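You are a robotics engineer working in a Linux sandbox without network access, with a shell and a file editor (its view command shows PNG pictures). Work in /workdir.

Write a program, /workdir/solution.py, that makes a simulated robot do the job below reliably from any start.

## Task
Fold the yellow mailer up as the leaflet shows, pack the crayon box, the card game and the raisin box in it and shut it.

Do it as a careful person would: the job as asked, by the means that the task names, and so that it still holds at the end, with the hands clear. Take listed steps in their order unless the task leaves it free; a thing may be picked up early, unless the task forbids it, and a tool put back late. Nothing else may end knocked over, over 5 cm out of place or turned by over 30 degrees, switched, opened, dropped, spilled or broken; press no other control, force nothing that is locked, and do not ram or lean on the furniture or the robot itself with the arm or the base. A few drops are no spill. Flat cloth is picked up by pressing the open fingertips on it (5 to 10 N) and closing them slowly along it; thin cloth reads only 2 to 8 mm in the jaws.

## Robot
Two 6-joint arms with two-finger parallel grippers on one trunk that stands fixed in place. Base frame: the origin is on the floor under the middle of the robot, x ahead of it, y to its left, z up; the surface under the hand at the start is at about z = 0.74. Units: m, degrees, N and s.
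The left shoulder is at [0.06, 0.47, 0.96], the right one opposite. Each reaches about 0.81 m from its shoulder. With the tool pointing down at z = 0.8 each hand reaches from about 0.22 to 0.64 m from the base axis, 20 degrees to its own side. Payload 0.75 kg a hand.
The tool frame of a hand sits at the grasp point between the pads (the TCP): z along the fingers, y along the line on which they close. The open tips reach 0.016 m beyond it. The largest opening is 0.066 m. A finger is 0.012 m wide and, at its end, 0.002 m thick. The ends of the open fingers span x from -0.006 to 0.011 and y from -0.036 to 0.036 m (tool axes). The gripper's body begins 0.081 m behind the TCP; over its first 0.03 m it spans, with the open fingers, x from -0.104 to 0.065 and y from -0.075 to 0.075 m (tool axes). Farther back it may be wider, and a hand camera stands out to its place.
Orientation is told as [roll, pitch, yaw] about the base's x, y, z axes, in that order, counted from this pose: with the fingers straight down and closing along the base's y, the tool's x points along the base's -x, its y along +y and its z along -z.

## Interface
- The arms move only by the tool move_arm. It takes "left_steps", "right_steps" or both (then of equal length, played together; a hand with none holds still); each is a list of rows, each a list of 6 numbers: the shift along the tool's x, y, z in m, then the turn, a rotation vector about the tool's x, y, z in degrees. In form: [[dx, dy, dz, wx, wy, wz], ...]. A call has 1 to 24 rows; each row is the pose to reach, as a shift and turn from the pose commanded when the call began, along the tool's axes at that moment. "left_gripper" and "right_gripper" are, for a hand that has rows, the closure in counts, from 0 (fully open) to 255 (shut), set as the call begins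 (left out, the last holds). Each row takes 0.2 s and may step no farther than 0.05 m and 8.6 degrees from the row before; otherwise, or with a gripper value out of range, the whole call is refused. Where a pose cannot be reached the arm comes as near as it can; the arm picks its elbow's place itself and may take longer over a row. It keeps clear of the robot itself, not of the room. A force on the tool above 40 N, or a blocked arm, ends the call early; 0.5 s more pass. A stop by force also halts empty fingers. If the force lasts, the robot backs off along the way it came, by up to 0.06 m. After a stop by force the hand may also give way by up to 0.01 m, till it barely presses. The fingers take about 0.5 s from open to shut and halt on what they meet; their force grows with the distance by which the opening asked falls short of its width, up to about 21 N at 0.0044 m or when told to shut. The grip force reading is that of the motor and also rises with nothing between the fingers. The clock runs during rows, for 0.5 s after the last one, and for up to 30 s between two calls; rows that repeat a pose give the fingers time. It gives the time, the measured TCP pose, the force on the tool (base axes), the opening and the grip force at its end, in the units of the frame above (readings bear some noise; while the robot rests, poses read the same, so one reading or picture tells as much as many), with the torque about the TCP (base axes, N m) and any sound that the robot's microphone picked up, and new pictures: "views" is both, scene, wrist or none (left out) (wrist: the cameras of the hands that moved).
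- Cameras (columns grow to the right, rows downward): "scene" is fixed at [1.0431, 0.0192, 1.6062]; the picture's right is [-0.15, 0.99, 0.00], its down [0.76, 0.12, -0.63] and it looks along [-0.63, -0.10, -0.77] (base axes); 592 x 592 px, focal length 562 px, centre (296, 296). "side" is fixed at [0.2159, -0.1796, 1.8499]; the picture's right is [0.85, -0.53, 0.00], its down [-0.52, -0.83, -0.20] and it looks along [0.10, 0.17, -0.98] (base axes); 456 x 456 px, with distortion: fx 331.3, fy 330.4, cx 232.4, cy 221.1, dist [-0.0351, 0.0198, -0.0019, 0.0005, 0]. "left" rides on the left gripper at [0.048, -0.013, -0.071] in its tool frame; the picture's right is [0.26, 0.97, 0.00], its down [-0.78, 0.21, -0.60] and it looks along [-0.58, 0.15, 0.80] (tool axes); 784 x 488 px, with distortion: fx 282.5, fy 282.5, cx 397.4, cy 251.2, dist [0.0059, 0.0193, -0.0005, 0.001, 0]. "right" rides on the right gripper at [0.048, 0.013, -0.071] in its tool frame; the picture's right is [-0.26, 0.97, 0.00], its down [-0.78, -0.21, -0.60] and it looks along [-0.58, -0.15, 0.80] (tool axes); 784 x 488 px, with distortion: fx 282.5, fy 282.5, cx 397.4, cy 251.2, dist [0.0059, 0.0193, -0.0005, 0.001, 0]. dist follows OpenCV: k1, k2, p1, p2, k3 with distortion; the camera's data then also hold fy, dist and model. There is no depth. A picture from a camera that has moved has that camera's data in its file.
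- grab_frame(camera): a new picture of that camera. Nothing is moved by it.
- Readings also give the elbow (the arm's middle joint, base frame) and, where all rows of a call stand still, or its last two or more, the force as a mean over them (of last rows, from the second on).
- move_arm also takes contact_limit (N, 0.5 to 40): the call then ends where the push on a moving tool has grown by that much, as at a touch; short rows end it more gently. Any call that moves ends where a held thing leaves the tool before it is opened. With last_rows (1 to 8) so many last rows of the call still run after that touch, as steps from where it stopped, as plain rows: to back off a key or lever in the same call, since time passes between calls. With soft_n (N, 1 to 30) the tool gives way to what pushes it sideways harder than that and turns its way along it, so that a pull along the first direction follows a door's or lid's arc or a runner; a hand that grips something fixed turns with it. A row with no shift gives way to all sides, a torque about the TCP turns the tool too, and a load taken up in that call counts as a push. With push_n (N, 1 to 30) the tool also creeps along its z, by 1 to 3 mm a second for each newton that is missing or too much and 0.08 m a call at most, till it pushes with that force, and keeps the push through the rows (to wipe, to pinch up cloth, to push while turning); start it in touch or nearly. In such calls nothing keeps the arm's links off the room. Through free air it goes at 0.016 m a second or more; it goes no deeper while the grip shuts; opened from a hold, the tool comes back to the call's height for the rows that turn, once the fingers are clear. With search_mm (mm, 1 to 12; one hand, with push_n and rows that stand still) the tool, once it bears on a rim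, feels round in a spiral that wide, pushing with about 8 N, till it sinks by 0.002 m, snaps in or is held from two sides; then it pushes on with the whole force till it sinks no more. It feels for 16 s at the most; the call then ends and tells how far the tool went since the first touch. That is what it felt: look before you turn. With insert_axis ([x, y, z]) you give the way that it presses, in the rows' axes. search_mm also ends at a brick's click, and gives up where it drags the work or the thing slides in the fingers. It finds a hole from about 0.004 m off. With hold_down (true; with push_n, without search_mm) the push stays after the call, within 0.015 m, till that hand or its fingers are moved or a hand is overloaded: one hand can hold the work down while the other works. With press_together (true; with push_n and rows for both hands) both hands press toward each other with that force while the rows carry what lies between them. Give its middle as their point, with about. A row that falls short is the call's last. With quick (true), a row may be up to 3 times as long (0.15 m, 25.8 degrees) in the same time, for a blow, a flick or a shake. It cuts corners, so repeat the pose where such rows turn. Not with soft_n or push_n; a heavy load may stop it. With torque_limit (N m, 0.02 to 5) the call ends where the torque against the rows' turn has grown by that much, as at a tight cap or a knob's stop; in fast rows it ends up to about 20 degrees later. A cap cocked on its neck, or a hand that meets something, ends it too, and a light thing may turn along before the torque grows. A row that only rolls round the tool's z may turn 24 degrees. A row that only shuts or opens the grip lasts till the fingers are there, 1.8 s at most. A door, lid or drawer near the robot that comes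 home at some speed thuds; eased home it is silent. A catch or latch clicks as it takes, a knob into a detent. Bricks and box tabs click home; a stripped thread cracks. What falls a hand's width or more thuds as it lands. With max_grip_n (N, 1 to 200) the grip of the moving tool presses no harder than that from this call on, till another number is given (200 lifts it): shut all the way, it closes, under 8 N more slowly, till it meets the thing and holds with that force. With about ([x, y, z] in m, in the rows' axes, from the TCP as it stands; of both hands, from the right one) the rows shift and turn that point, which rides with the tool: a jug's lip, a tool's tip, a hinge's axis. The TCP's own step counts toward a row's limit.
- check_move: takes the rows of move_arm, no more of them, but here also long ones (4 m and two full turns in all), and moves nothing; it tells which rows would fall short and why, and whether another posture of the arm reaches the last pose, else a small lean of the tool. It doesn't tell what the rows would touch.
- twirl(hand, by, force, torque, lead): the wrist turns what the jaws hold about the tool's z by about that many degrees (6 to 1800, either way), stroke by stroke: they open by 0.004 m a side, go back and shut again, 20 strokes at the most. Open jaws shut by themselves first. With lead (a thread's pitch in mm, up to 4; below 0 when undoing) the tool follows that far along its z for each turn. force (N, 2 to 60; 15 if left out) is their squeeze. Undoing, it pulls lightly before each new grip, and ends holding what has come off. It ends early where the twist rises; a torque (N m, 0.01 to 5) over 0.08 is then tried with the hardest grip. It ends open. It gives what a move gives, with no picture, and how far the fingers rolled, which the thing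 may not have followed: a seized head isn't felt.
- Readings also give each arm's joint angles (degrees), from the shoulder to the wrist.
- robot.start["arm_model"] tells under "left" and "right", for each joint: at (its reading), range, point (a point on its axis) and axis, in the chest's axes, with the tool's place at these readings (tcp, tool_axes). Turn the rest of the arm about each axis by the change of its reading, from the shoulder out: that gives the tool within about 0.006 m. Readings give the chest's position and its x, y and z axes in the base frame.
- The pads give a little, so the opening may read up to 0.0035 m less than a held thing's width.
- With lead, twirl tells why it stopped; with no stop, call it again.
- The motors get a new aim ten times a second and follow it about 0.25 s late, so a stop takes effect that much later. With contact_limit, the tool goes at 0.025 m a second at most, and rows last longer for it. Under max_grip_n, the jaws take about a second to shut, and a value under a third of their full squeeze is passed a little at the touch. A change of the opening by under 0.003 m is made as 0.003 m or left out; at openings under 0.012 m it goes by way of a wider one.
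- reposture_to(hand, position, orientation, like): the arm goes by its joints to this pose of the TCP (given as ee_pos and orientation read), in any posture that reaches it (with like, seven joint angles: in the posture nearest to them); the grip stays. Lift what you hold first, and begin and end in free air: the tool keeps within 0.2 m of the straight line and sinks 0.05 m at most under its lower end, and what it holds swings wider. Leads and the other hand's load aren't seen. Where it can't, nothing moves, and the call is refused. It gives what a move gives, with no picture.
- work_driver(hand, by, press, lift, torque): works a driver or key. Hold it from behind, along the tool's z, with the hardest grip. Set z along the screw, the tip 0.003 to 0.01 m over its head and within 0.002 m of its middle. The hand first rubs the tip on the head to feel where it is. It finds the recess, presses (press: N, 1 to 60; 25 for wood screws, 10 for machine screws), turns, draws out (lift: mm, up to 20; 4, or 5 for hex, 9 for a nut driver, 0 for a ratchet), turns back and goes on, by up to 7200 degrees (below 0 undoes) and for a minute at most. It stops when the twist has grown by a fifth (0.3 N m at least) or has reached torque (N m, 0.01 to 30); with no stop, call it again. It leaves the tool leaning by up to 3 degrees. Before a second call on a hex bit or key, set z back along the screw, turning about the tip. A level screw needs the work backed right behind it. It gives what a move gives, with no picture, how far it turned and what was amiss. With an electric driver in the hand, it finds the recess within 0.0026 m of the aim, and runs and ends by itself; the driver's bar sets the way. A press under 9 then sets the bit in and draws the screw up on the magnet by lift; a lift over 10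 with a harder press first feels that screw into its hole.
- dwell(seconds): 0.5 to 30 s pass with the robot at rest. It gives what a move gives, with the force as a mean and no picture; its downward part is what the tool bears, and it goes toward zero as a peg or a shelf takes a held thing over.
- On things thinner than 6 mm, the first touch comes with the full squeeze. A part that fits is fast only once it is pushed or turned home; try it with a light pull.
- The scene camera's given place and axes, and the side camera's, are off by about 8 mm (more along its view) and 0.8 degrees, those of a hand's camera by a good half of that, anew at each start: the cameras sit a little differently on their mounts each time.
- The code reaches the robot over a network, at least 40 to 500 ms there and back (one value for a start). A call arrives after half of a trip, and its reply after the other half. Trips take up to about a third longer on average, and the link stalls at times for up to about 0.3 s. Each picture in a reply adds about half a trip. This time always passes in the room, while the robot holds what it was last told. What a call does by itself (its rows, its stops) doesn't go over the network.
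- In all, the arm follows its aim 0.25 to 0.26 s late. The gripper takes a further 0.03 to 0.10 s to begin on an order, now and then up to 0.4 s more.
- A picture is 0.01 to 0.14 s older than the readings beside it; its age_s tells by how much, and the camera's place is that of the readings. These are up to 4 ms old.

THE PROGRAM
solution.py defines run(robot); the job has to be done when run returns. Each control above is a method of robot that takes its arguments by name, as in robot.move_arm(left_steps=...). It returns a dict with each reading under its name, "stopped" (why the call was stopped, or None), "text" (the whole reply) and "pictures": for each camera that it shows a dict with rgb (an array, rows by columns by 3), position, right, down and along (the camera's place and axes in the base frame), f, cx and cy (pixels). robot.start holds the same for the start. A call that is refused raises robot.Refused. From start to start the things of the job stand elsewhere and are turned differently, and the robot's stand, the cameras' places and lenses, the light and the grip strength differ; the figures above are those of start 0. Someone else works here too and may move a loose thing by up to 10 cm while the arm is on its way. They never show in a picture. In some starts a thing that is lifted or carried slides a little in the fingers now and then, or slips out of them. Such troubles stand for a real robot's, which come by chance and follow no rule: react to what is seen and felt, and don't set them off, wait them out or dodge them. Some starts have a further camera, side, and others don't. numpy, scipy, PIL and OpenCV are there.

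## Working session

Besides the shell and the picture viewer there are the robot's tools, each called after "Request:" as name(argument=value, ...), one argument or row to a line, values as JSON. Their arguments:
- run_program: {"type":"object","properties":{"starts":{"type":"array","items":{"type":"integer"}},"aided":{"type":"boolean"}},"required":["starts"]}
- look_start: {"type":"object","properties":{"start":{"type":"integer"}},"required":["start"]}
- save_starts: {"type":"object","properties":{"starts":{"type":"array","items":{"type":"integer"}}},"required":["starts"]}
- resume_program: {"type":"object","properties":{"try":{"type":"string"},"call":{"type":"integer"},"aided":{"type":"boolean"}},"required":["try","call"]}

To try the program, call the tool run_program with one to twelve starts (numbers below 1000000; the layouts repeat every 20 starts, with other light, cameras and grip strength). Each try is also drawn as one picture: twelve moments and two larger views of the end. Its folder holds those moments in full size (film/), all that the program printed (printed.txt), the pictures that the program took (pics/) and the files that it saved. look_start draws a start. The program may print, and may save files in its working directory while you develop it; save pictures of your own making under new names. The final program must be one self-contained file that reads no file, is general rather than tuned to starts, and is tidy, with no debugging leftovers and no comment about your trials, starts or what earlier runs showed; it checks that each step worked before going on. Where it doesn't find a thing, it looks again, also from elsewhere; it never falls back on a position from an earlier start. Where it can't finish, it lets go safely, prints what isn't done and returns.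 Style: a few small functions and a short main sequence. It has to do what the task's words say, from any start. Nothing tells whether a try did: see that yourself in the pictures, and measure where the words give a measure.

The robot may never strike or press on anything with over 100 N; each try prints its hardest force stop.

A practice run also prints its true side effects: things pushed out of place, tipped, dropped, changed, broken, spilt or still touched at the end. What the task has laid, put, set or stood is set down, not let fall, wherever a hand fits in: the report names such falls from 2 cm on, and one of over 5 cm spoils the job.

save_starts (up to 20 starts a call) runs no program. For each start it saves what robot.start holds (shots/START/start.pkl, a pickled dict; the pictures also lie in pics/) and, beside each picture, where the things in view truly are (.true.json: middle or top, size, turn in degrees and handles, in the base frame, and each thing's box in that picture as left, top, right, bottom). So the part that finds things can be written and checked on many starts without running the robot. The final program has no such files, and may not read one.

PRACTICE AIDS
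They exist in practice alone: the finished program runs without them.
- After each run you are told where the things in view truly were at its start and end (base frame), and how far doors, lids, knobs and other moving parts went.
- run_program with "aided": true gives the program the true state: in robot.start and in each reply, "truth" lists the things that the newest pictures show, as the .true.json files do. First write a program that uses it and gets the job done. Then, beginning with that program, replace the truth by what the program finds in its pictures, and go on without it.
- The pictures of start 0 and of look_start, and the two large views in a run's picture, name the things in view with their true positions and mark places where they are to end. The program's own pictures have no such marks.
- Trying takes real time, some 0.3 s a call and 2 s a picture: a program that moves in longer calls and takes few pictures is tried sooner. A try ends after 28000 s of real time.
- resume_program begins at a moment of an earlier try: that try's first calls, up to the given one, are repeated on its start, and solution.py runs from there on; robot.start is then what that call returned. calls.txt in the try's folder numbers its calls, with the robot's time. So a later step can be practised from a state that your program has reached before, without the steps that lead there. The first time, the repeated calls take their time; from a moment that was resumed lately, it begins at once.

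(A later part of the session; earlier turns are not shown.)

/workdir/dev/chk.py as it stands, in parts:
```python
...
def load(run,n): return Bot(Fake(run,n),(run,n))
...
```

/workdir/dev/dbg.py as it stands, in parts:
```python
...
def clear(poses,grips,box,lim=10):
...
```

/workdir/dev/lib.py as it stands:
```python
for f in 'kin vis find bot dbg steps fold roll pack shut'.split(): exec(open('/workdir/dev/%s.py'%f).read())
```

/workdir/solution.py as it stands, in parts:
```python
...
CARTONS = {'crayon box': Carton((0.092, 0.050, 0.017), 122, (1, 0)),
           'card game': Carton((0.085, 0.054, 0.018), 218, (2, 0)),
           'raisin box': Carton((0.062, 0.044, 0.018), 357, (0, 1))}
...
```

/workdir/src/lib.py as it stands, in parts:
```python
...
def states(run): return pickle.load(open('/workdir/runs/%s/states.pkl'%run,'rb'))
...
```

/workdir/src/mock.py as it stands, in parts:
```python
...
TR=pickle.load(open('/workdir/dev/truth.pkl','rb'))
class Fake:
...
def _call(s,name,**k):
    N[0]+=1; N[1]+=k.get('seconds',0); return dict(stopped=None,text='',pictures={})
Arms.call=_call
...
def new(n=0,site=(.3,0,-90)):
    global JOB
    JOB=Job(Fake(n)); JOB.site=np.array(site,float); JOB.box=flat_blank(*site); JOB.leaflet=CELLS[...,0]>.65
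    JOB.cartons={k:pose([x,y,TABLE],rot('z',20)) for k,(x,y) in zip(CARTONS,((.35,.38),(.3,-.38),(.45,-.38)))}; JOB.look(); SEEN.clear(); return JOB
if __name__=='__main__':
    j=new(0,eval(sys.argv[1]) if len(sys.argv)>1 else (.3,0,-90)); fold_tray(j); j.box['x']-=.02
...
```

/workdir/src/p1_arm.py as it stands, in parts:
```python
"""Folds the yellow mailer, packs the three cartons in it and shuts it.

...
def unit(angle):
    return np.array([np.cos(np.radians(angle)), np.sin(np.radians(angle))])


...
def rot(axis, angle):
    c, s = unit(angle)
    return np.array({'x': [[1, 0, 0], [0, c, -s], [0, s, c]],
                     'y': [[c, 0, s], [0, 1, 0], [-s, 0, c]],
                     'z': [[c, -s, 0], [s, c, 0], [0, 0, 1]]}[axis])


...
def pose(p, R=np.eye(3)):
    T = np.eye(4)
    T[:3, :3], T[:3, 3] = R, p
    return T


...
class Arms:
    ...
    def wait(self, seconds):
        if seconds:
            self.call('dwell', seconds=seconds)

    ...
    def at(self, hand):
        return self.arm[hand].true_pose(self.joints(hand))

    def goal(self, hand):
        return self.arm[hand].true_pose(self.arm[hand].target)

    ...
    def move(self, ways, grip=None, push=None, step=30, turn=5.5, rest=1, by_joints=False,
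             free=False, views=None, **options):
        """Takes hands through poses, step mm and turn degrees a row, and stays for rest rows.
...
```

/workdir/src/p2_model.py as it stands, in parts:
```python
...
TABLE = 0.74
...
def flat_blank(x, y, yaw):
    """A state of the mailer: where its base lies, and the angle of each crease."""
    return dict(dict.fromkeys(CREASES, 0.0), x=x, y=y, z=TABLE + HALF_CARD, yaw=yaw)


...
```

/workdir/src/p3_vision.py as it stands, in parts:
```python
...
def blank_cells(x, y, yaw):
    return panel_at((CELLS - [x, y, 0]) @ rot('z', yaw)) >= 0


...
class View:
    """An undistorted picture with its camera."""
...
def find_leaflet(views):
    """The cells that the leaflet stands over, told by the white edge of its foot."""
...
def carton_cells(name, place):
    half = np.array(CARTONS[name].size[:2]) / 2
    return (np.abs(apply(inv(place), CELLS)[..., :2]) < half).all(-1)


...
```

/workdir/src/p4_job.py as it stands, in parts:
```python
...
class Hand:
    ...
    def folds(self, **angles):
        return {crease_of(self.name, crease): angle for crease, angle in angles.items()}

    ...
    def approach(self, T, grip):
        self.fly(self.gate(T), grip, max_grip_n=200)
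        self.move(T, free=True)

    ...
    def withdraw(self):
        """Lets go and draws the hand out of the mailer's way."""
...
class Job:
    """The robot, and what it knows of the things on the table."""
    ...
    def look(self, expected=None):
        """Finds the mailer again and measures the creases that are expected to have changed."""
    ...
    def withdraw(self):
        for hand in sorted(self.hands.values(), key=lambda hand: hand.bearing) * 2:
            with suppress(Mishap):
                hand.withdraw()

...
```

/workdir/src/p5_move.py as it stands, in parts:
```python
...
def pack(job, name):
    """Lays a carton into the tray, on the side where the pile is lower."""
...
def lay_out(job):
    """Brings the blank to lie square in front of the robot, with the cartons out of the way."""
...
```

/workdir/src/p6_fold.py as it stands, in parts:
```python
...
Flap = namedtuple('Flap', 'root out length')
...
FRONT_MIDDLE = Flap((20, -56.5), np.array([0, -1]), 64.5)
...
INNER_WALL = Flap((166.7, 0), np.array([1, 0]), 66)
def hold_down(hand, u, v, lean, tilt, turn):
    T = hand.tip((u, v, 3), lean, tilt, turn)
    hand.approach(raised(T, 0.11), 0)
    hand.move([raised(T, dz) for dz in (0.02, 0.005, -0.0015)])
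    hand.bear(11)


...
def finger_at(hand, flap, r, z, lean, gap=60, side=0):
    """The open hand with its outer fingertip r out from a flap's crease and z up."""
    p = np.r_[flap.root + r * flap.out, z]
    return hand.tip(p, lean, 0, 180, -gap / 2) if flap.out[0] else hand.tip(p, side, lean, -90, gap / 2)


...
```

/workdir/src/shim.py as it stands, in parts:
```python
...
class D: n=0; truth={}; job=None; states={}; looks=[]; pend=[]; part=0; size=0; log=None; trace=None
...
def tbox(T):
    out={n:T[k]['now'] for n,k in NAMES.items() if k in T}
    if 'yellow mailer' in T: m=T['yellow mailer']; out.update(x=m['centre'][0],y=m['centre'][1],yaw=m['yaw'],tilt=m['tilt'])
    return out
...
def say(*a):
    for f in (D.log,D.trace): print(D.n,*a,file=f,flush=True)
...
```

View /workdir/v/a.png

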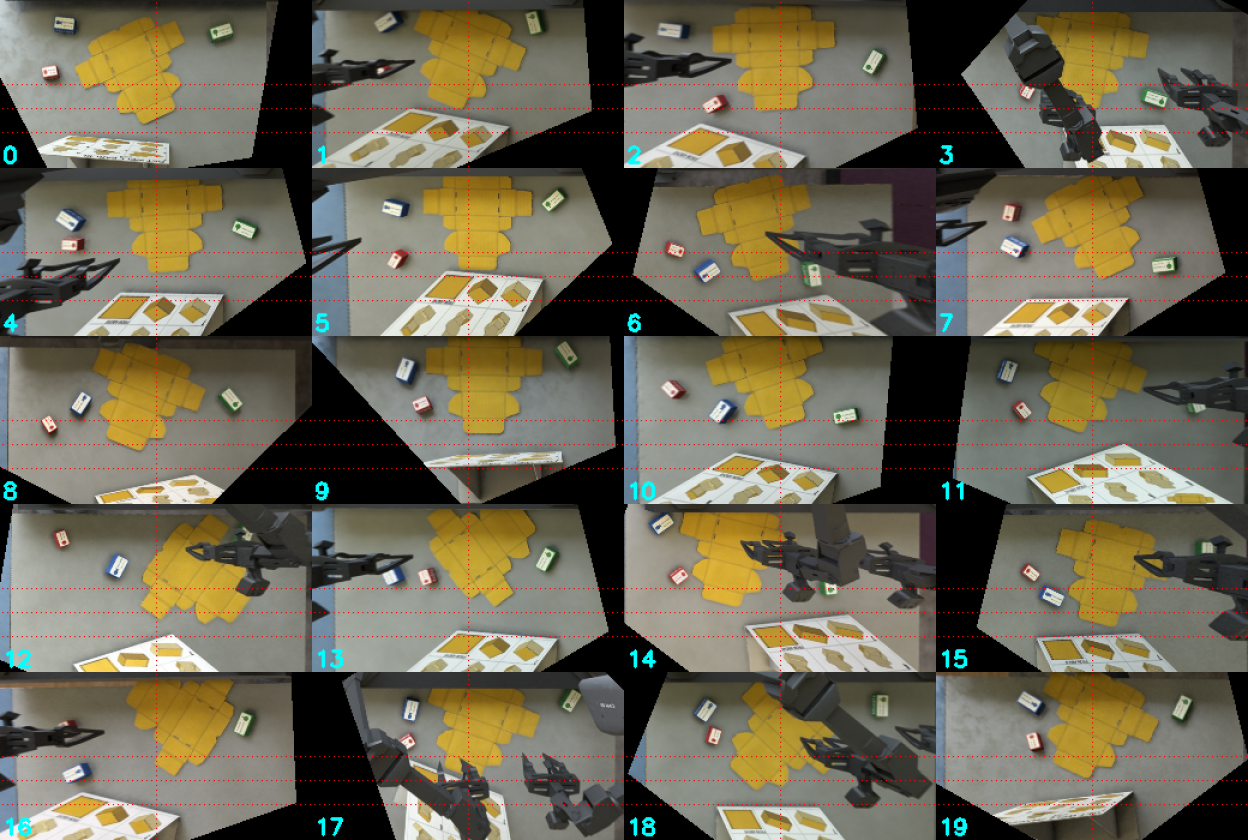

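```bash
cd /workdir/src; cat > mocklay.py <<'E'
# offline check of lay_out and of the packing grips on all layouts
exec(open('/workdir/src/mock.py').read().split("if __name__")[0])
import os
if not os.path.exists('leaf.pkl'):
    pickle.dump([find_leaflet([View('scene',Fake(n).start['pictures']['scene'],None,{'scene':np.zeros(6)})]*6) for n in range(20)],open('leaf.pkl','wb'))
LEAF=pickle.load(open('leaf.pkl','rb')); gaps=lambda *a:{}; LOG=[]
def _attempt(s,what,action,done,expected=None,tries=3):
    for i in range(tries):
        if done(): return
        try: action(); LOG.append(what.split()[2][:4])
        except Mishap as m: LOG.append('!!%s'%m); return
        s.look()
    LOG.append('!!'+what)
Job.attempt=_attempt; Job.survey=lambda s:None
ims=[]; rng=np.random.default_rng(int(sys.argv[1]) if len(sys.argv)>1 else 0); K=len(sys.argv)>1
for n in range(20):
    j=new(n); t=TR[n]; m=t['yellow mailer']; j.box=flat_blank(*m['centre'][:2],m['yaw']); j.leaflet=LEAF[n]; LOG.clear()
    j.cartons={k:pose([*(t[k]['centre'][:2]+K*rng.uniform(-.02,.02,2)),TABLE],rot('z',t[k]['yaw']+K*rng.uniform(0,180))) for k in CARTONS}
    im=np.zeros(j.leaflet.shape+(3,),'u1'); im[j.leaflet]=255; im[blank_cells(*j.place)]=(90,70,0)
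    for k,p in j.cartons.items(): im[carton_cells(k,p)]=(110,0,0)
    lay_out(j); im[blank_cells(*j.place)]=(255,200,0)
    for k,p in j.cartons.items(): im[carton_cells(k,p)]=(0,255,0)
    j.box.update(x=.39,y=0,yaw=-90,front=90,back=90)
    for h in j.hands.values(): j.box.update(h.folds(outer=90,top=90,inner=90,front_ear=90,back_ear=90))
    for k in CARTONS:
        try: pack(j,k)
        except Mishap as m: LOG.append('!!pack %s'%m)
        j.cartons.pop(k); j.look()
    print(n,j.site.round(2).tolist(),*LOG); im=np.ascontiguousarray(im[50:180,20:260]); cv2.putText(im,str(n),(2,125),0,.6,(0,255,255),2); ims.append(im)
cv2.imwrite('/workdir/v/a.png',np.vstack([np.hstack(ims[i:i+4]) for i in range(0,20,4)])[...,::-1])
E
time python mocklay.py
```

```text
0 [0.3, 0.0, -90.0] cray blan
1 [0.3, 0.0, -90.0] blan cray
2 [0.3, 0.0, -90.0] blan rais
3 [0.3, 0.0, -90.0] blan cray card rais
4 [0.3, 0.0, -90.0] blan
5 [0.28, 0.0, -90.0] blan
6 [0.3, 0.0, -90.0] cray blan
7 [0.3, 0.0, -90.0] blan card
8 [0.3, 0.0, -90.0] blan cray
9 [0.3, 0.0, -90.0] card rais blan
10 [0.3, 0.0, -90.0] blan cray card
11 [0.3, 0.0, -90.0] blan
12 [0.3, 0.0, -90.0] card blan blan
13 [0.3, 0.0, -90.0] blan cray rais blan blan blan
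14 [0.3, 0.0, -90.0] cray blan
15 [0.3, 0.0, -90.0] card blan rais
16 [0.3, 0.0, -90.0] blan blan blan blan
17 [0.3, 0.0, -90.0] card blan rais
18 [0.3, 0.0, -90.0] blan blan
19 [0.3, 0.0, -90.0] card blan rais !!pack the left wrist would flip over
real	0m28.005s
user	0m27.835s
sys	0m0.271s
```

View /workdir/v/a.png

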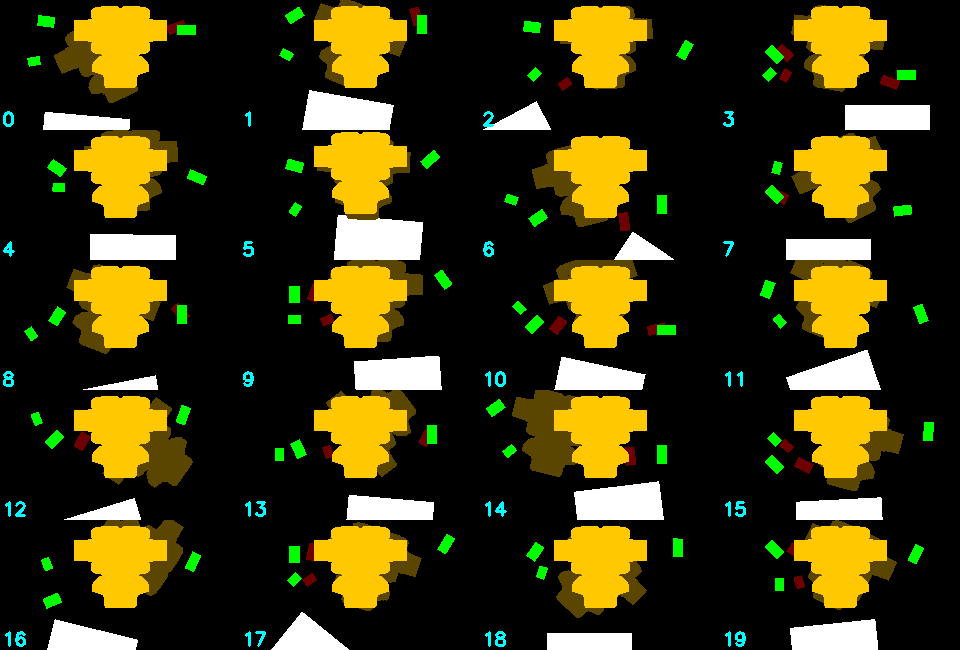

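```bash
cd /workdir/src; python mock.py "(.275,0,-90)"; for i in 1 2; do python mocklay.py $i | grep '!!' & done; wait
```

```text
folding the back | raise_back<_attempt: r~plate=0
folding the front | approach<pry<start_front: r~plate=7 | pry<start_front<_attempt: hands=19 | touch_edge<pry<start_front: r~plate=2
folding the front | swing<fold_front<_attempt: r~plate=4
folding the right front_ear | fold_front_ear<_attempt: hands=17
folding the left front_ear | fold_front_ear<_attempt: hands=17
locking the left wall | wrap_side<roll_side<_attempt: hands=10 | roll_side<_attempt: hands=11
folding the lid | shut_lid<_attempt<close_up: l.jump=-28
[347, 1179.399999999999]
1 [0.3, 0.0, -90.0] blan !!there is no room to grip the crayon box !!pack there is no room to grip the crayon box
```

```bash
cd /workdir/runs/071_start0; awk '$1>=87 && $1<=104 || $1>=132 && $1<=145 || $1>=254 && $1<=290 || $1>=318 && $1<=342' trace.txt | cut -c1-150
```

```text
87 survey  @303,-0,-88.6 (305,-2,-88) z741.0 {'l': [-1.1, -0.0, 0.3, 2.8, -0.2, 0.7], 'r': [-0.9, -0.1, -0.1, 2.2, 1.8, -0.4]}
87 folding the left back_ear t=190
88 approach:1<hold_down:2  r[10,10,16]w0.0 |  
89 approach:1<hold_down:2  r[0,3,-2] |  
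90 approach:2<hold_down:2  r[3,1,-1] |  
91 hold_down:3<start_back_ear:1  r[-2,0,2] |  
92 bear:1<hold_down:4  r[1,-1,0] |  @305,-3,-88,t0 
93 approach:1<pry:3  l[1,4,-2]w60.3 |  
94 approach:2<pry:3  l[0,-1,0] |  
95 touch_edge:2<pry:9  l[-2,1,1] |  
96 touch_edge:3<pry:9  l[-3,0,3] r[1,-1,-1] |  
97 touch_edge:9<pry:9  l[-2,-1,0] r[1,-1,0] |  
98 pry:10<start_back_ear:2  l[-15,-6,7] r[1,-1,0] |  @306,-3,-89,t0 
99 pry:11<start_back_ear:2  l[-8,-3,5] r[1,-1,0] |  @305,-3,-89,t0 
100 pry:12<start_back_ear:2  l[4,1,4] r[2,-2,0] |  
101 withdraw:10<withdraw:3  l[0,-2,2] r[2,-2,0] |  @305,-4,-89,t0 
102 withdraw:10<withdraw:3  r[-2,1,5] |  @304,-5,-89,t0 
103 withdraw:10<withdraw:3  r[-2,0,3] |  
104 look:3<fold_tray:3  l[-6,8,-22] r[-9,-8,-25] |  
132 hold_down:3<start_back_ear:1  r[-4,1,2] |  @304,-6,-89,t0 
133 bear:1<hold_down:4  r[0,0,0] |  
134 approach:1<pry:3  l[0,0,0]w60.3 |  
135 approach:2<pry:3  l[1,3,1] |  
136 touch_edge:2<pry:9  l[-1,3,4] |  
137 touch_edge:3<pry:9  l[-2,2,3] r[0,0,0] |  
138 touch_edge:9<pry:9  l[-1,-1,-2] r[0,1,0] | LBE=2 
139 pry:10<start_back_ear:2  l[-2,1,2] r[-1,1,0] | LBE=30 @305,-5,-89,t0 
140 pry:11<start_back_ear:2  l[-9,-3,3] r[-1,1,0] | LBE=63 
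141 pry:12<start_back_ear:2  l[-1,-3,-3] r[-1,0,0] | LBE=28 
142 withdraw:10<withdraw:3  l[-1,-4,-1] r[-1,0,0] |  
143 withdraw:10<withdraw:3  r[-3,3,1] |  @305,-6,-89,t0 
144 withdraw:10<withdraw:3  l[-2,-2,-2] |  
145 withdraw:10<withdraw:3  r[-4,3,2] |  
254   look RBE=97(93) @298,-2,-88.4 (301,-4,-88)
254 folding the back t=554
255 approach:1<hold_down:2  l[0,3,-1]w0.0 |  
256 approach:2<hold_down:2  l[2,-2,-1] |  
257 hold_down:3<raise_back:6  l[-1,-1,4] |  
258 bear:1<hold_down:4  l[5,-4,-3] |  
259 approach:1<raise_back:7  r[2,1,1]w40.5 |  @301,-3,-88,t0 
260 approach:2<raise_back:7  r[-1,-1,0] |  
261 raise_back:8<fold_tray:5  l[5,-4,-3] r[-1,1,5] |  
262 pinch:1<raise_back:9  r[0,2,5]w2.1 | RBE=78 
263 raise_back:10<fold_tray:5  l[5,-5,-3] r[4,24,17] | back=33 RBE=91 @290,-6,-92,t0 
264 raise_back:11<fold_tray:5  |  @289,-6,-92,t0 
265 raise_back:12<fold_tray:5  l[5,-6,-3] r[8,9,-1] | back=-0 LFE=2 LO=2 RBE=90 @284,-6,-94,t2 
266 raise_back:13<fold_tray:5  r[0,2,0]w29.7 | back=6 LFE=1 LO=-0 @284,-6,-94,t0 
267 raise_back:14<fold_tray:5  l[5,-6,-3] r[2,1,-1] |  
268 withdraw:10<withdraw:3  l[5,-6,-3] r[0,2,0] |  
269 withdraw:10<withdraw:3  l[-2,-1,3] |  @284,-5,-94,t6 
270 withdraw:10<withdraw:3  r[-1,2,0] |  
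271 withdraw:10<withdraw:3  l[-1,-1,4] |  
272 look:3<fold_tray:5  l[-1,-2,1] r[-1,1,0] |  
274   look back=-0(6) @282,-3,-94.0 (284,-5,-94)
274 folding the back t=628
275 approach:1<hold_down:2  l[-1,3,0]w0.0 | LW=1 
276 approach:2<hold_down:2  l[0,0,0] |  
277 hold_down:3<raise_back:6  l[-3,0,1] |  @284,-5,-94,t0 
278 bear:1<hold_down:4  l[1,0,0] |  @283,-4,-94,t0 
279 approach:1<raise_back:7  r[0,2,-2]w40.5 |  
280 approach:2<raise_back:7  r[1,-1,4] |  
281 raise_back:8<fold_tray:5  l[1,0,0] r[-1,2,4] |  
282 pinch:1<raise_back:9  r[-1,2,4]w2.1 | RBE=78 
283 raise_back:10<fold_tray:5  l[1,-1,0] r[-3,0,7] | back=89 RBE=93 @283,-3,-93,t0 
284 raise_back:11<fold_tray:5  | back=91 RBE=92 
285 raise_back:12<fold_tray:5  l[1,-1,0] r[-1,2,4] | back=49 RBE=88 @284,-3,-93,t0 
286 raise_back:13<fold_tray:5  r[-1,3,3]w30.0 | back=47 RBE=89 
287 raise_back:14<fold_tray:5  l[1,-1,0] r[-1,3,2] |  
288 withdraw:10<withdraw:3  l[1,-1,0] r[2,4,3] |  
289 withdraw:10<withdraw:3  l[1,-1,2] |  @283,-2,-93,t0 
290 withdraw:10<withdraw:3  l[0,-1,1] |  
318   look back=42(47) RBE=97(89) @394,-2,-90.5 (397,-3,-90)
318 folding the front t=751
319 approach:1<hold_down:2  l[4,4,9]w0.0 | back=42 
320 approach:1<hold_down:2  l[-1,4,-2] |  
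321 approach:2<hold_down:2  l[1,-1,4] |  
322 hold_down:3<hold_base:1  l[-2,0,3] |  @398,-3,-90,t0 
323 bear:1<hold_down:4  l[1,-1,-1] |  @397,-2,-90,t0 
324 approach:1<pry:3  r[4,2,-3]w60.3 |  
325 approach:2<pry:3  r[3,0,3] |  
326 touch_edge:2<pry:5  r[-3,2,0] |  
327 touch_edge:3<pry:5  l[1,-1,-1] r[-4,3,4] |  
328 touch_edge:9<pry:5  l[4,-3,0] r[2,1,-2] |  @398,0,-89,t0 
329 pry:6<start_front:2  l[4,-3,0] r[10,26,4] |  @399,0,-88,t0 
330 pry:7<start_front:2  l[4,-3,0] r[9,24,6] |  
331 pry:8<start_front:2  l[4,-3,0] r[-2,0,0] |  
332 touch_edge:2<pry:9  r[-1,1,0] |  
333 touch_edge:3<pry:9  l[4,-3,-1] r[1,1,1] |  
334 touch_edge:9<pry:9  l[5,-4,-1] r[2,1,1] |  
335 pry:10<start_front:2  l[5,-4,-1] r[9,24,4] |  
336 pry:11<start_front:2  l[5,-4,-1] r[5,15,4] |  
337 pry:12<start_front:2  l[5,-4,-1] r[1,0,1] |  
338 withdraw:10<withdraw:3  l[5,-4,-1] r[-2,3,0] |  
339 withdraw:10<withdraw:3  l[-1,0,2] |  @398,1,-88,t0 
340 withdraw:10<withdraw:3  r[0,3,0] |  
341 withdraw:10<withdraw:3  l[-1,0,2] |  
342 look:3<fold_tray:7  l[-2,-1,-5] r[-3,-9,-12] |  
```

```bash
cd /workdir/src
cat > e.py <<'E'
RESUME=('071_start0',318)
def trial(hand,flap,N,lean):
    hand.move(finger_at(hand, flap, flap.length + 7, 15, lean), free=True)
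    hand.move(finger_at(hand, flap, flap.length + 7, -1.5, lean), step=12)
    table = (hand.at() - hand.goal())[2, 3] * 1e3 - 1.5
    def arc(*angles, off=0):
        return [finger_at(hand, flap, *flap.length * unit(a) + [off, table], lean) for a in angles]
    inward = -np.r_[flap.out, 0]
    hand.move(arc(0), 2*inward+[0,0,-3], step=4)
    hand.move(arc(0), N*inward+[0,0,-3], step=4)
    for a in (3,6,10,14,19): hand.move(arc(a), N*inward+[0,0,min(1.5,a/6)], step=4)
    hand.move(arc(9,3), N/2*inward, step=4)
    hand.move(arc(3, off=7), step=4)
    say('trial',N,lean,tbox(D.truth)['front'])
def steps(job):
    left,right=job.hands.values()
    hold_down(left,10,0,22,0,100)
    flap=Flap((15, -56.5), np.array([0, -1]), 64.5)
    right.approach(finger_at(right, flap, flap.length + 7, 100, 18), 60)
    for N in (5,7,9):
        if tbox(D.truth)['front']<2: trial(right,flap,N,7)
    job.withdraw(); job.look({'front':10})
E
./mk dbg e.py; python - <<'E'
exec(open('/workdir/src/lib.py').read())
S=states('071_start0'); print([(n,S[n]['reading']['right_finger_force']) for n in (263,283)])
E
grep -h -o "finger_force[^,]*" /workdir/runs/065_start16/printed.txt | head -3
```

```text
[(263, 21.3), (283, 20.4)]
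```

Request:
resume_program(
  try="071_start0",
  call=318,
  aided=true,
)

```text
start 0: the program ran to its end; ended at 789 s after 23 calls; force stops 0; side effects: parcel is still touched; parcel front is still touched; picture: runs/073_start0/film.png
truly, at the start (base frame, m): yellow mailer middle [0.373, -0.103, 0.741], turned -65.0 degrees; crayon box middle [0.285, 0.28, 0.748], turned 108.0 degrees; yellow mailer inside top [0.377, -0.101, 0.743], turned -65.0 degrees; card game middle [0.255, -0.371, 0.749], turned 83.0 degrees; raisin box middle [0.454, -0.432, 0.749], turned 100.0 degrees; yellow mailer left outer wall middle [0.318, 0.016, 0.741], turned to -0.0 degrees (shut 90.0, open 0.0); yellow mailer left back ear middle [0.402, 0.043, 0.741], turned to 0.0 degrees (shut 90.0, open 0.0); yellow mailer left wall top middle [0.303, 0.048, 0.741], turned to 0.0 degrees (shut 90.0, open 0.0); yellow mailer left inner wall middle [0.288, 0.08, 0.741], turned to 0.0 degrees (shut 90.0, open 0.0); yellow mailer left front ear middle [0.243, -0.031, 0.741], turned to -0.0 degrees (shut 90.0, open 0.0); yellow mailer back wall middle [0.454, -0.065, 0.741], turned to -0.0 degrees (shut 90.0, open 0.0); yellow mailer left lid wing middle [0.486, 0.073, 0.741], turned to 0.0 degrees (shut 90.0, open 0.0); yellow mailer front wall middle [0.293, -0.14, 0.741], turned to 0.0 degrees (shut 90.0, open 0.0); yellow mailer lid middle [0.533, -0.028, 0.741], turned to -0.0 degrees (shut 90.0, open 0.0); yellow mailer right back ear middle [0.504, -0.174, 0.741], turned to 0.0 degrees (shut 90.0, open 0.0); yellow mailer right outer wall middle [0.429, -0.221, 0.741], turned to -0.0 degrees (shut 90.0, open 0.0)
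truly, at the end (base frame, m): yellow mailer middle [0.411, 0.002, 0.741], turned -85.0 degrees; crayon box middle [0.293, 0.33, 0.748], turned 90.0 degrees; yellow mailer inside top [0.415, 0.002, 0.743], turned -85.0 degrees; card game middle [0.255, -0.371, 0.749], turned 83.0 degrees; raisin box middle [0.454, -0.432, 0.749], turned 100.0 degrees; yellow mailer front wall middle [0.323, -0.006, 0.742], turned to 0.6 degrees (shut 90.0, open 0.0); yellow mailer back wall middle [0.492, 0.009, 0.764], turned to 42.7 degrees (shut 90.0, open 0.0); yellow mailer right front ear middle [0.335, -0.126, 0.742], turned to 0.0 degrees (shut 90.0, open 0.0); yellow mailer left back ear middle [0.465, 0.1, 0.781], turned to 94.3 degrees (shut 90.0, open 0.0); yellow mailer left outer wall middle [0.4, 0.132, 0.742], turned to 0.1 degrees (shut 90.0, open 0.0); yellow mailer left front ear middle [0.314, 0.114, 0.742], turned to 1.0 degrees (shut 90.0, open 0.0); yellow mailer right back ear middle [0.482, -0.088, 0.781], turned to 89.0 degrees (shut 90.0, open 0.0); yellow mailer left wall top middle [0.397, 0.168, 0.742], turned to 0.2 degrees (shut 90.0, open 0.0); yellow mailer right outer wall middle [0.423, -0.129, 0.742], turned to 0.0 degrees (shut 90.0, open 0.0); yellow mailer lid middle [0.556, 0.014, 0.823], turned to -0.5 degrees (shut 90.0, open 0.0); yellow mailer right wall top middle [0.426, -0.165, 0.742], turned to 0.1 degrees (shut 90.0, open 0.0)
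truly, parts that move: yellow mailer left outer wall turns from 90 (shut) to 0 (open) degrees: -0 at the start, -0 to 2.5 on the way, 0.1 at the end; yellow mailer left back ear turns from 90 (shut) to 0 (open) degrees: 0 at the start, 0 to 164.6 on the way, 94.3 at the end; yellow mailer left wall top turns from 90 (shut) to 0 (open) degrees: 0 at the start, 0 to 0.2 on the way, 0.2 at the end; yellow mailer left inner wall turns from 90 (shut) to 0 (open) degrees: 0 at the start, 0 to 0.1 on the way, 0.1 at the end; yellow mailer left front ear turns from 90 (shut) to 0 (open) degrees: -0 at the start, -0 to 2.3 on the way, 1 at the end; yellow mailer back wall turns from 90 (shut) to 0 (open) degrees: -0 at the start, -0 to 90.6 on the way, 42.7 at the end; yellow mailer left lid wing turns from 90 (shut) to 0 (open) degrees: 0 at the start, 0 to 1.3 on the way, 1.2 at the end; yellow mailer front wall turns from 90 (shut) to 0 (open) degrees: 0 at the start, 0 to 5.3 on the way, 0.6 at the end
FAILURE a move fell short
```

```bash
cd /workdir/runs/073_start0; cut -c1-220 trace.txt
```

```text
319 approach:1<hold_down:2  l[10,3,9]w0.0 |  
320 approach:1<hold_down:2  l[3,-1,-7] |  
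321 approach:2<hold_down:2  l[-2,2,8] | back=42 
322 hold_down:3<steps:2  l[-2,1,4] |  
323 bear:1<hold_down:4  l[3,0,-1] |  @397,-1,-90,t0 
324 approach:1<steps:4  r[4,2,-4]w60.3 |  
325 approach:2<steps:4  r[3,0,4] |  
326 trial:1<steps:6  r[-2,2,0] |  
327 trial:2<steps:6  l[3,0,-1] r[-3,4,4] |  
328 trial:7<steps:6  l[3,0,-1] r[0,-1,-2] |  
329 trial:8<steps:6  l[4,-3,-1] r[0,1,-2] |  @398,-1,-90,t0 
330 trial:9<steps:6  l[5,-3,-1] r[1,3,-3] | front=1 @400,-1,-89,t0 
331 trial:9<steps:6  l[5,-3,-1] r[1,3,-2] | front=5 @401,-1,-89,t0 
332 trial:9<steps:6  l[5,-4,-1] r[14,38,6] | front=0 
333 trial:9<steps:6  l[5,-5,-1] r[13,37,5] |  @400,-1,-89,t0 
334 trial:9<steps:6  l[5,-5,-1] r[13,34,4] |  
335 trial:10<steps:6  l[5,-5,-1] r[8,19,3] |  
336 trial:11<steps:6  l[4,-5,-1] r[1,1,1] |  
336 trial 5 7 0.3
337 trial:1<steps:6  r[2,-2,-1] |  
338 trial:2<steps:6  l[4,-5,-1] r[1,0,1] |  
339 trial:7<steps:6  l[4,-5,-1] r[3,3,0] |  
340 trial:8<steps:6  l[5,-7,-1] r[1,4,2] |  @401,-1,-88,t0 
341 trial:9<steps:6  l[5,-9,-1] r[6,15,-1] | front=1 back=43 @411,2,-85,t0 
341 STOP trial:9<steps:6 None ['right hand out of reach, approached as far as the arm can: row 2 (row 2: the arm would meet the other arm; short by 0.005 m and 1.0 degrees)']
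341 FAILURE a move fell short
341 end t=789 real=41 cpu=1
```

```bash
cd /workdir/src; cat > e.py <<'E'
RESUME=('071_start0',318)
def touch(hand,flap,N,lean):
    hand.move(finger_at(hand, flap, flap.length + 7, 15, lean), free=True)
    hand.move(finger_at(hand, flap, flap.length + 7, -1.5, lean), step=12)
    table = (hand.at() - hand.goal())[2, 3] * 1e3 - 1.5
    def arc(*angles, off=0):
        return [finger_at(hand, flap, *flap.length * unit(a) + [off, table], lean) for a in angles]
    hand.move(arc(0), -np.r_[N*flap.out, 3.5], step=4)
    table += (hand.at() - hand.goal())[2, 3] * 1e3
    return arc
def tell(x,name): say(x,tbox(D.truth)[name])
def trial(hand,flap,N,name):
    inward = -np.r_[flap.out, 0]
    hand.approach(finger_at(hand, flap, flap.length + 7, 100, 18), 60)
    arc=touch(hand,flap,N,7)
    k=64/flap.length
    hand.move(arc(2*k,4.5*k), N*inward+[0,0,.8], step=2); tell('lift',name)
    hand.arms.wait(5)
    hand.move(arc(3*k,1.5*k), N*inward, step=2); tell('lower',name)
    hand.move(arc(1.5*k, off=7), step=4); tell('free',name)
    arc=touch(hand,flap,N,14); tell('touch',name)
    for a in (4,8,16,24): hand.move(arc(a), (N-a/16)*inward+[0,0,.8], step=4); tell(a,name)
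    hand.move(arc(36,48), 2 * inward, step=15); tell(48,name)
    hand.move(arc(48, off=flap.length * (unit(24) - unit(48))[0] + 14), step=15); tell('rest',name)
    hand.withdraw()
def steps(job):
    left,right=job.hands.values()
    hold_down(left,25,10,22,0,100)
    trial(right,FRONT_MIDDLE,4.5,'front')
    trial(right,INNER_WALL,4.5,'right inner')
    job.withdraw(); job.look({'front':10})
E
./mk dbg e.py
```

```text
(no output)
```

Request:
resume_program(
  try="071_start0",
  call=318,
  aided=true,
)

```text
start 0: the program ran to its end; ended at 841 s after 49 calls; force stops 0; side effects: none; picture: runs/074_start0/film.png
truly, at the start (base frame, m): yellow mailer middle [0.373, -0.103, 0.741], turned -65.0 degrees; crayon box middle [0.285, 0.28, 0.748], turned 108.0 degrees; yellow mailer inside top [0.377, -0.101, 0.743], turned -65.0 degrees; card game middle [0.255, -0.371, 0.749], turned 83.0 degrees; raisin box middle [0.454, -0.432, 0.749], turned 100.0 degrees; yellow mailer left outer wall middle [0.318, 0.016, 0.741], turned to -0.0 degrees (shut 90.0, open 0.0); yellow mailer left back ear middle [0.402, 0.043, 0.741], turned to 0.0 degrees (shut 90.0, open 0.0); yellow mailer left wall top middle [0.303, 0.048, 0.741], turned to 0.0 degrees (shut 90.0, open 0.0); yellow mailer left inner wall middle [0.288, 0.08, 0.741], turned to 0.0 degrees (shut 90.0, open 0.0); yellow mailer left front ear middle [0.243, -0.031, 0.741], turned to -0.0 degrees (shut 90.0, open 0.0); yellow mailer back wall middle [0.454, -0.065, 0.741], turned to -0.0 degrees (shut 90.0, open 0.0); yellow mailer left lid wing middle [0.486, 0.073, 0.741], turned to 0.0 degrees (shut 90.0, open 0.0); yellow mailer front wall middle [0.293, -0.14, 0.741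], turned to 0.0 degrees (shut 90.0, open 0.0); yellow mailer lid middle [0.533, -0.028, 0.741], turned to -0.0 degrees (shut 90.0, open 0.0); yellow mailer right back ear middle [0.504, -0.174, 0.741], turned to 0.0 degrees (shut 90.0, open 0.0); yellow mailer right outer wall middle [0.429, -0.221, 0.741], turned to -0.0 degrees (shut 90.0, open 0.0)
truly, at the end (base frame, m): yellow mailer middle [0.402, 0.003, 0.741], turned -89.0 degrees; crayon box middle [0.293, 0.33, 0.748], turned 90.0 degrees; yellow mailer inside top [0.406, 0.003, 0.743], turned -89.0 degrees; card game middle [0.255, -0.371, 0.749], turned 83.0 degrees; raisin box middle [0.454, -0.432, 0.749], turned 100.0 degrees; yellow mailer right inner wall middle [0.407, -0.199, 0.746], turned to 0.8 degrees (shut 90.0, open 0.0); yellow mailer right front ear middle [0.318, -0.119, 0.742], turned to 0.0 degrees (shut 90.0, open 0.0); yellow mailer left front ear middle [0.312, 0.121, 0.742], turned to 1.0 degrees (shut 90.0, open 0.0); yellow mailer left inner wall middle [0.398, 0.205, 0.742], turned to 0.1 degrees (shut 90.0, open 0.0); yellow mailer left wall top middle [0.399, 0.17, 0.742], turned to 0.2 degrees (shut 90.0, open 0.0); yellow mailer right wall top middle [0.406, -0.163, 0.742], turned to 5.2 degrees (shut 90.0, open 0.0); yellow mailer left outer wall middle [0.4, 0.134, 0.742], turned to 0.1 degrees (shut 90.0, open 0.0); yellow mailer right outer wall middle [0.405, -0.128, 0.742], turned to 0.2 degrees (shut 90.0, open 0.0); yellow mailer left back ear middle [0.463, 0.098, 0.781], turned to 94.2 degrees (shut 90.0, open 0.0); yellow mailer right back ear middle [0.467, -0.091, 0.781], turned to 89.0 degrees (shut 90.0, open 0.0); yellow mailer left lid wing middle [0.545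, 0.118, 0.822], turned to 1.2 degrees (shut 90.0, open 0.0)
truly, parts that move: yellow mailer left outer wall turns from 90 (shut) to 0 (open) degrees: -0 at the start, -0 to 0.1 on the way, 0.1 at the end; yellow mailer left back ear turns from 90 (shut) to 0 (open) degrees: 0 at the start, 0 to 94.3 on the way, 94.2 at the end; yellow mailer left wall top turns from 90 (shut) to 0 (open) degrees: 0 at the start, 0 to 0.2 on the way, 0.2 at the end; yellow mailer left inner wall turns from 90 (shut) to 0 (open) degrees: 0 at the start, 0 to 0.1 on the way, 0.1 at the end; yellow mailer left front ear turns from 90 (shut) to 0 (open) degrees: -0 at the start, -0 to 1 on the way, 1 at the end; yellow mailer back wall turns from 90 (shut) to 0 (open) degrees: -0 at the start, -0 to 42.5 on the way, 42.3 at the end; yellow mailer left lid wing turns from 90 (shut) to 0 (open) degrees: 0 at the start, 0 to 1.2 on the way, 1.2 at the end; yellow mailer front wall turns from 90 (shut) to 0 (open) degrees: 0 at the start, 0 to 6.7 on the way, 0 at the end
```

```bash
cd /workdir/runs/074_start0; cut -c1-120 trace.txt | sed 's/<[a-z_]*:[0-9]*//' | tail -n +8
```

```text
326 touch:1  r[-3,3,0] |  
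327 touch:2  l[3,0,-1] r[-2,3,3] |  
328 touch:6  l[5,-3,-1] r[1,2,-1] |  @398,-1,-89,t0 
329 trial:5  l[5,-4,-1] r[1,3,-2] | front=3 @400,-1,-89,t0 
329 lift 2.7
330 trial:6  |  
331 trial:7  l[6,-3,-1] r[0,5,2] | front=2 @402,0,-89,t0 
331 lower 2.4
332 trial:8  l[6,-3,-1] r[-1,0,-1] | front=0 
332 free 0.5
333 touch:1  r[0,0,0] |  
334 touch:2  l[6,-3,-1] r[1,1,1] |  
335 touch:6  l[6,-3,-1] r[3,6,1] |  @403,0,-88,t0 
335 touch 0.4
336 trial:10  l[6,-3,-1] r[3,6,-1] | front=3 
336 4 3.0
337 trial:10  l[6,-3,-1] r[3,6,-2] | front=7 
337 8 6.7
338 trial:10  l[6,-3,-1] r[8,28,6] | front=0 
338 16 0.0
339 trial:10  l[6,-3,-1] r[6,23,6] |  
339 24 0.0
340 trial:11  l[6,-3,-1] r[6,15,2] |  
340 48 0.0
341 trial:12  l[6,-3,-1] r[-2,0,1] |  
341 rest 0.0
342 withdraw:10  l[6,-3,-1] r[0,1,1] |  
343 approach:1  r[-3,-2,2]w60.3 |  
344 approach:2  r[-1,-1,0] |  
345 touch:1  r[2,4,0] |  
346 touch:2  l[6,-3,-1] r[-1,4,3] |  
347 touch:6  l[4,-3,-1] r[-2,0,-1] |  @403,-1,-89,t0 
348 trial:5  l[4,-3,-1] r[-3,2,0] | RO=2 @404,0,-88,t0 
348 lift 0.1
349 trial:6  |  
350 trial:7  l[4,-3,-1] r[-3,2,3] | RO=1 
350 lower 0.1
351 trial:8  l[4,-3,-1] r[-1,1,2] |  
351 free 0.1
352 touch:1  r[1,2,2] |  
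353 touch:2  l[4,-3,-1] r[2,2,2] |  
354 touch:6  l[2,-3,-1] r[-3,1,0] | RO=0 @403,-1,-89,t0 
354 touch 0.1
355 trial:10  l[2,-3,-1] r[-3,2,1] | RO=2 @404,0,-88,t0 
355 4 0.2
356 trial:10  l[2,-3,-1] r[-4,3,3] | RO=3 RT=3 RI=3 @404,1,-88,t0 
356 8 2.8
357 trial:10  l[2,-3,-1] r[-3,2,2] | RO=4 RT=6 RI=6 
357 16 5.6
358 trial:10  l[2,-3,-1] r[-3,2,3] | RT=9 RI=9 
358 24 8.8
359 trial:11  l[2,-3,-1] r[-2,2,3] | RO=9 RT=22 RI=15 
359 48 14.9
360 trial:12  l[2,-3,-1] r[-1,0,1] | RO=0 RT=5 RI=1 @404,1,-89,t0 
360 rest 0.8
361 withdraw:10  l[3,-3,-1] r[-2,-2,1] |  
362 withdraw:10  l[0,1,0] |  @402,3,-89,t0 
363 withdraw:10  l[0,0,0] |  
364 look:3  l[-3,0,-5] r[-5,4,-5] |  
365 look:3  l[-1,-3,0] r[-4,-1,-1] |  
367   look front=-1(0) back=42(42) RBE=97(89) @399,4,-89.1 (402,3,-89)
367 end t=841 real=108 cpu=2
```

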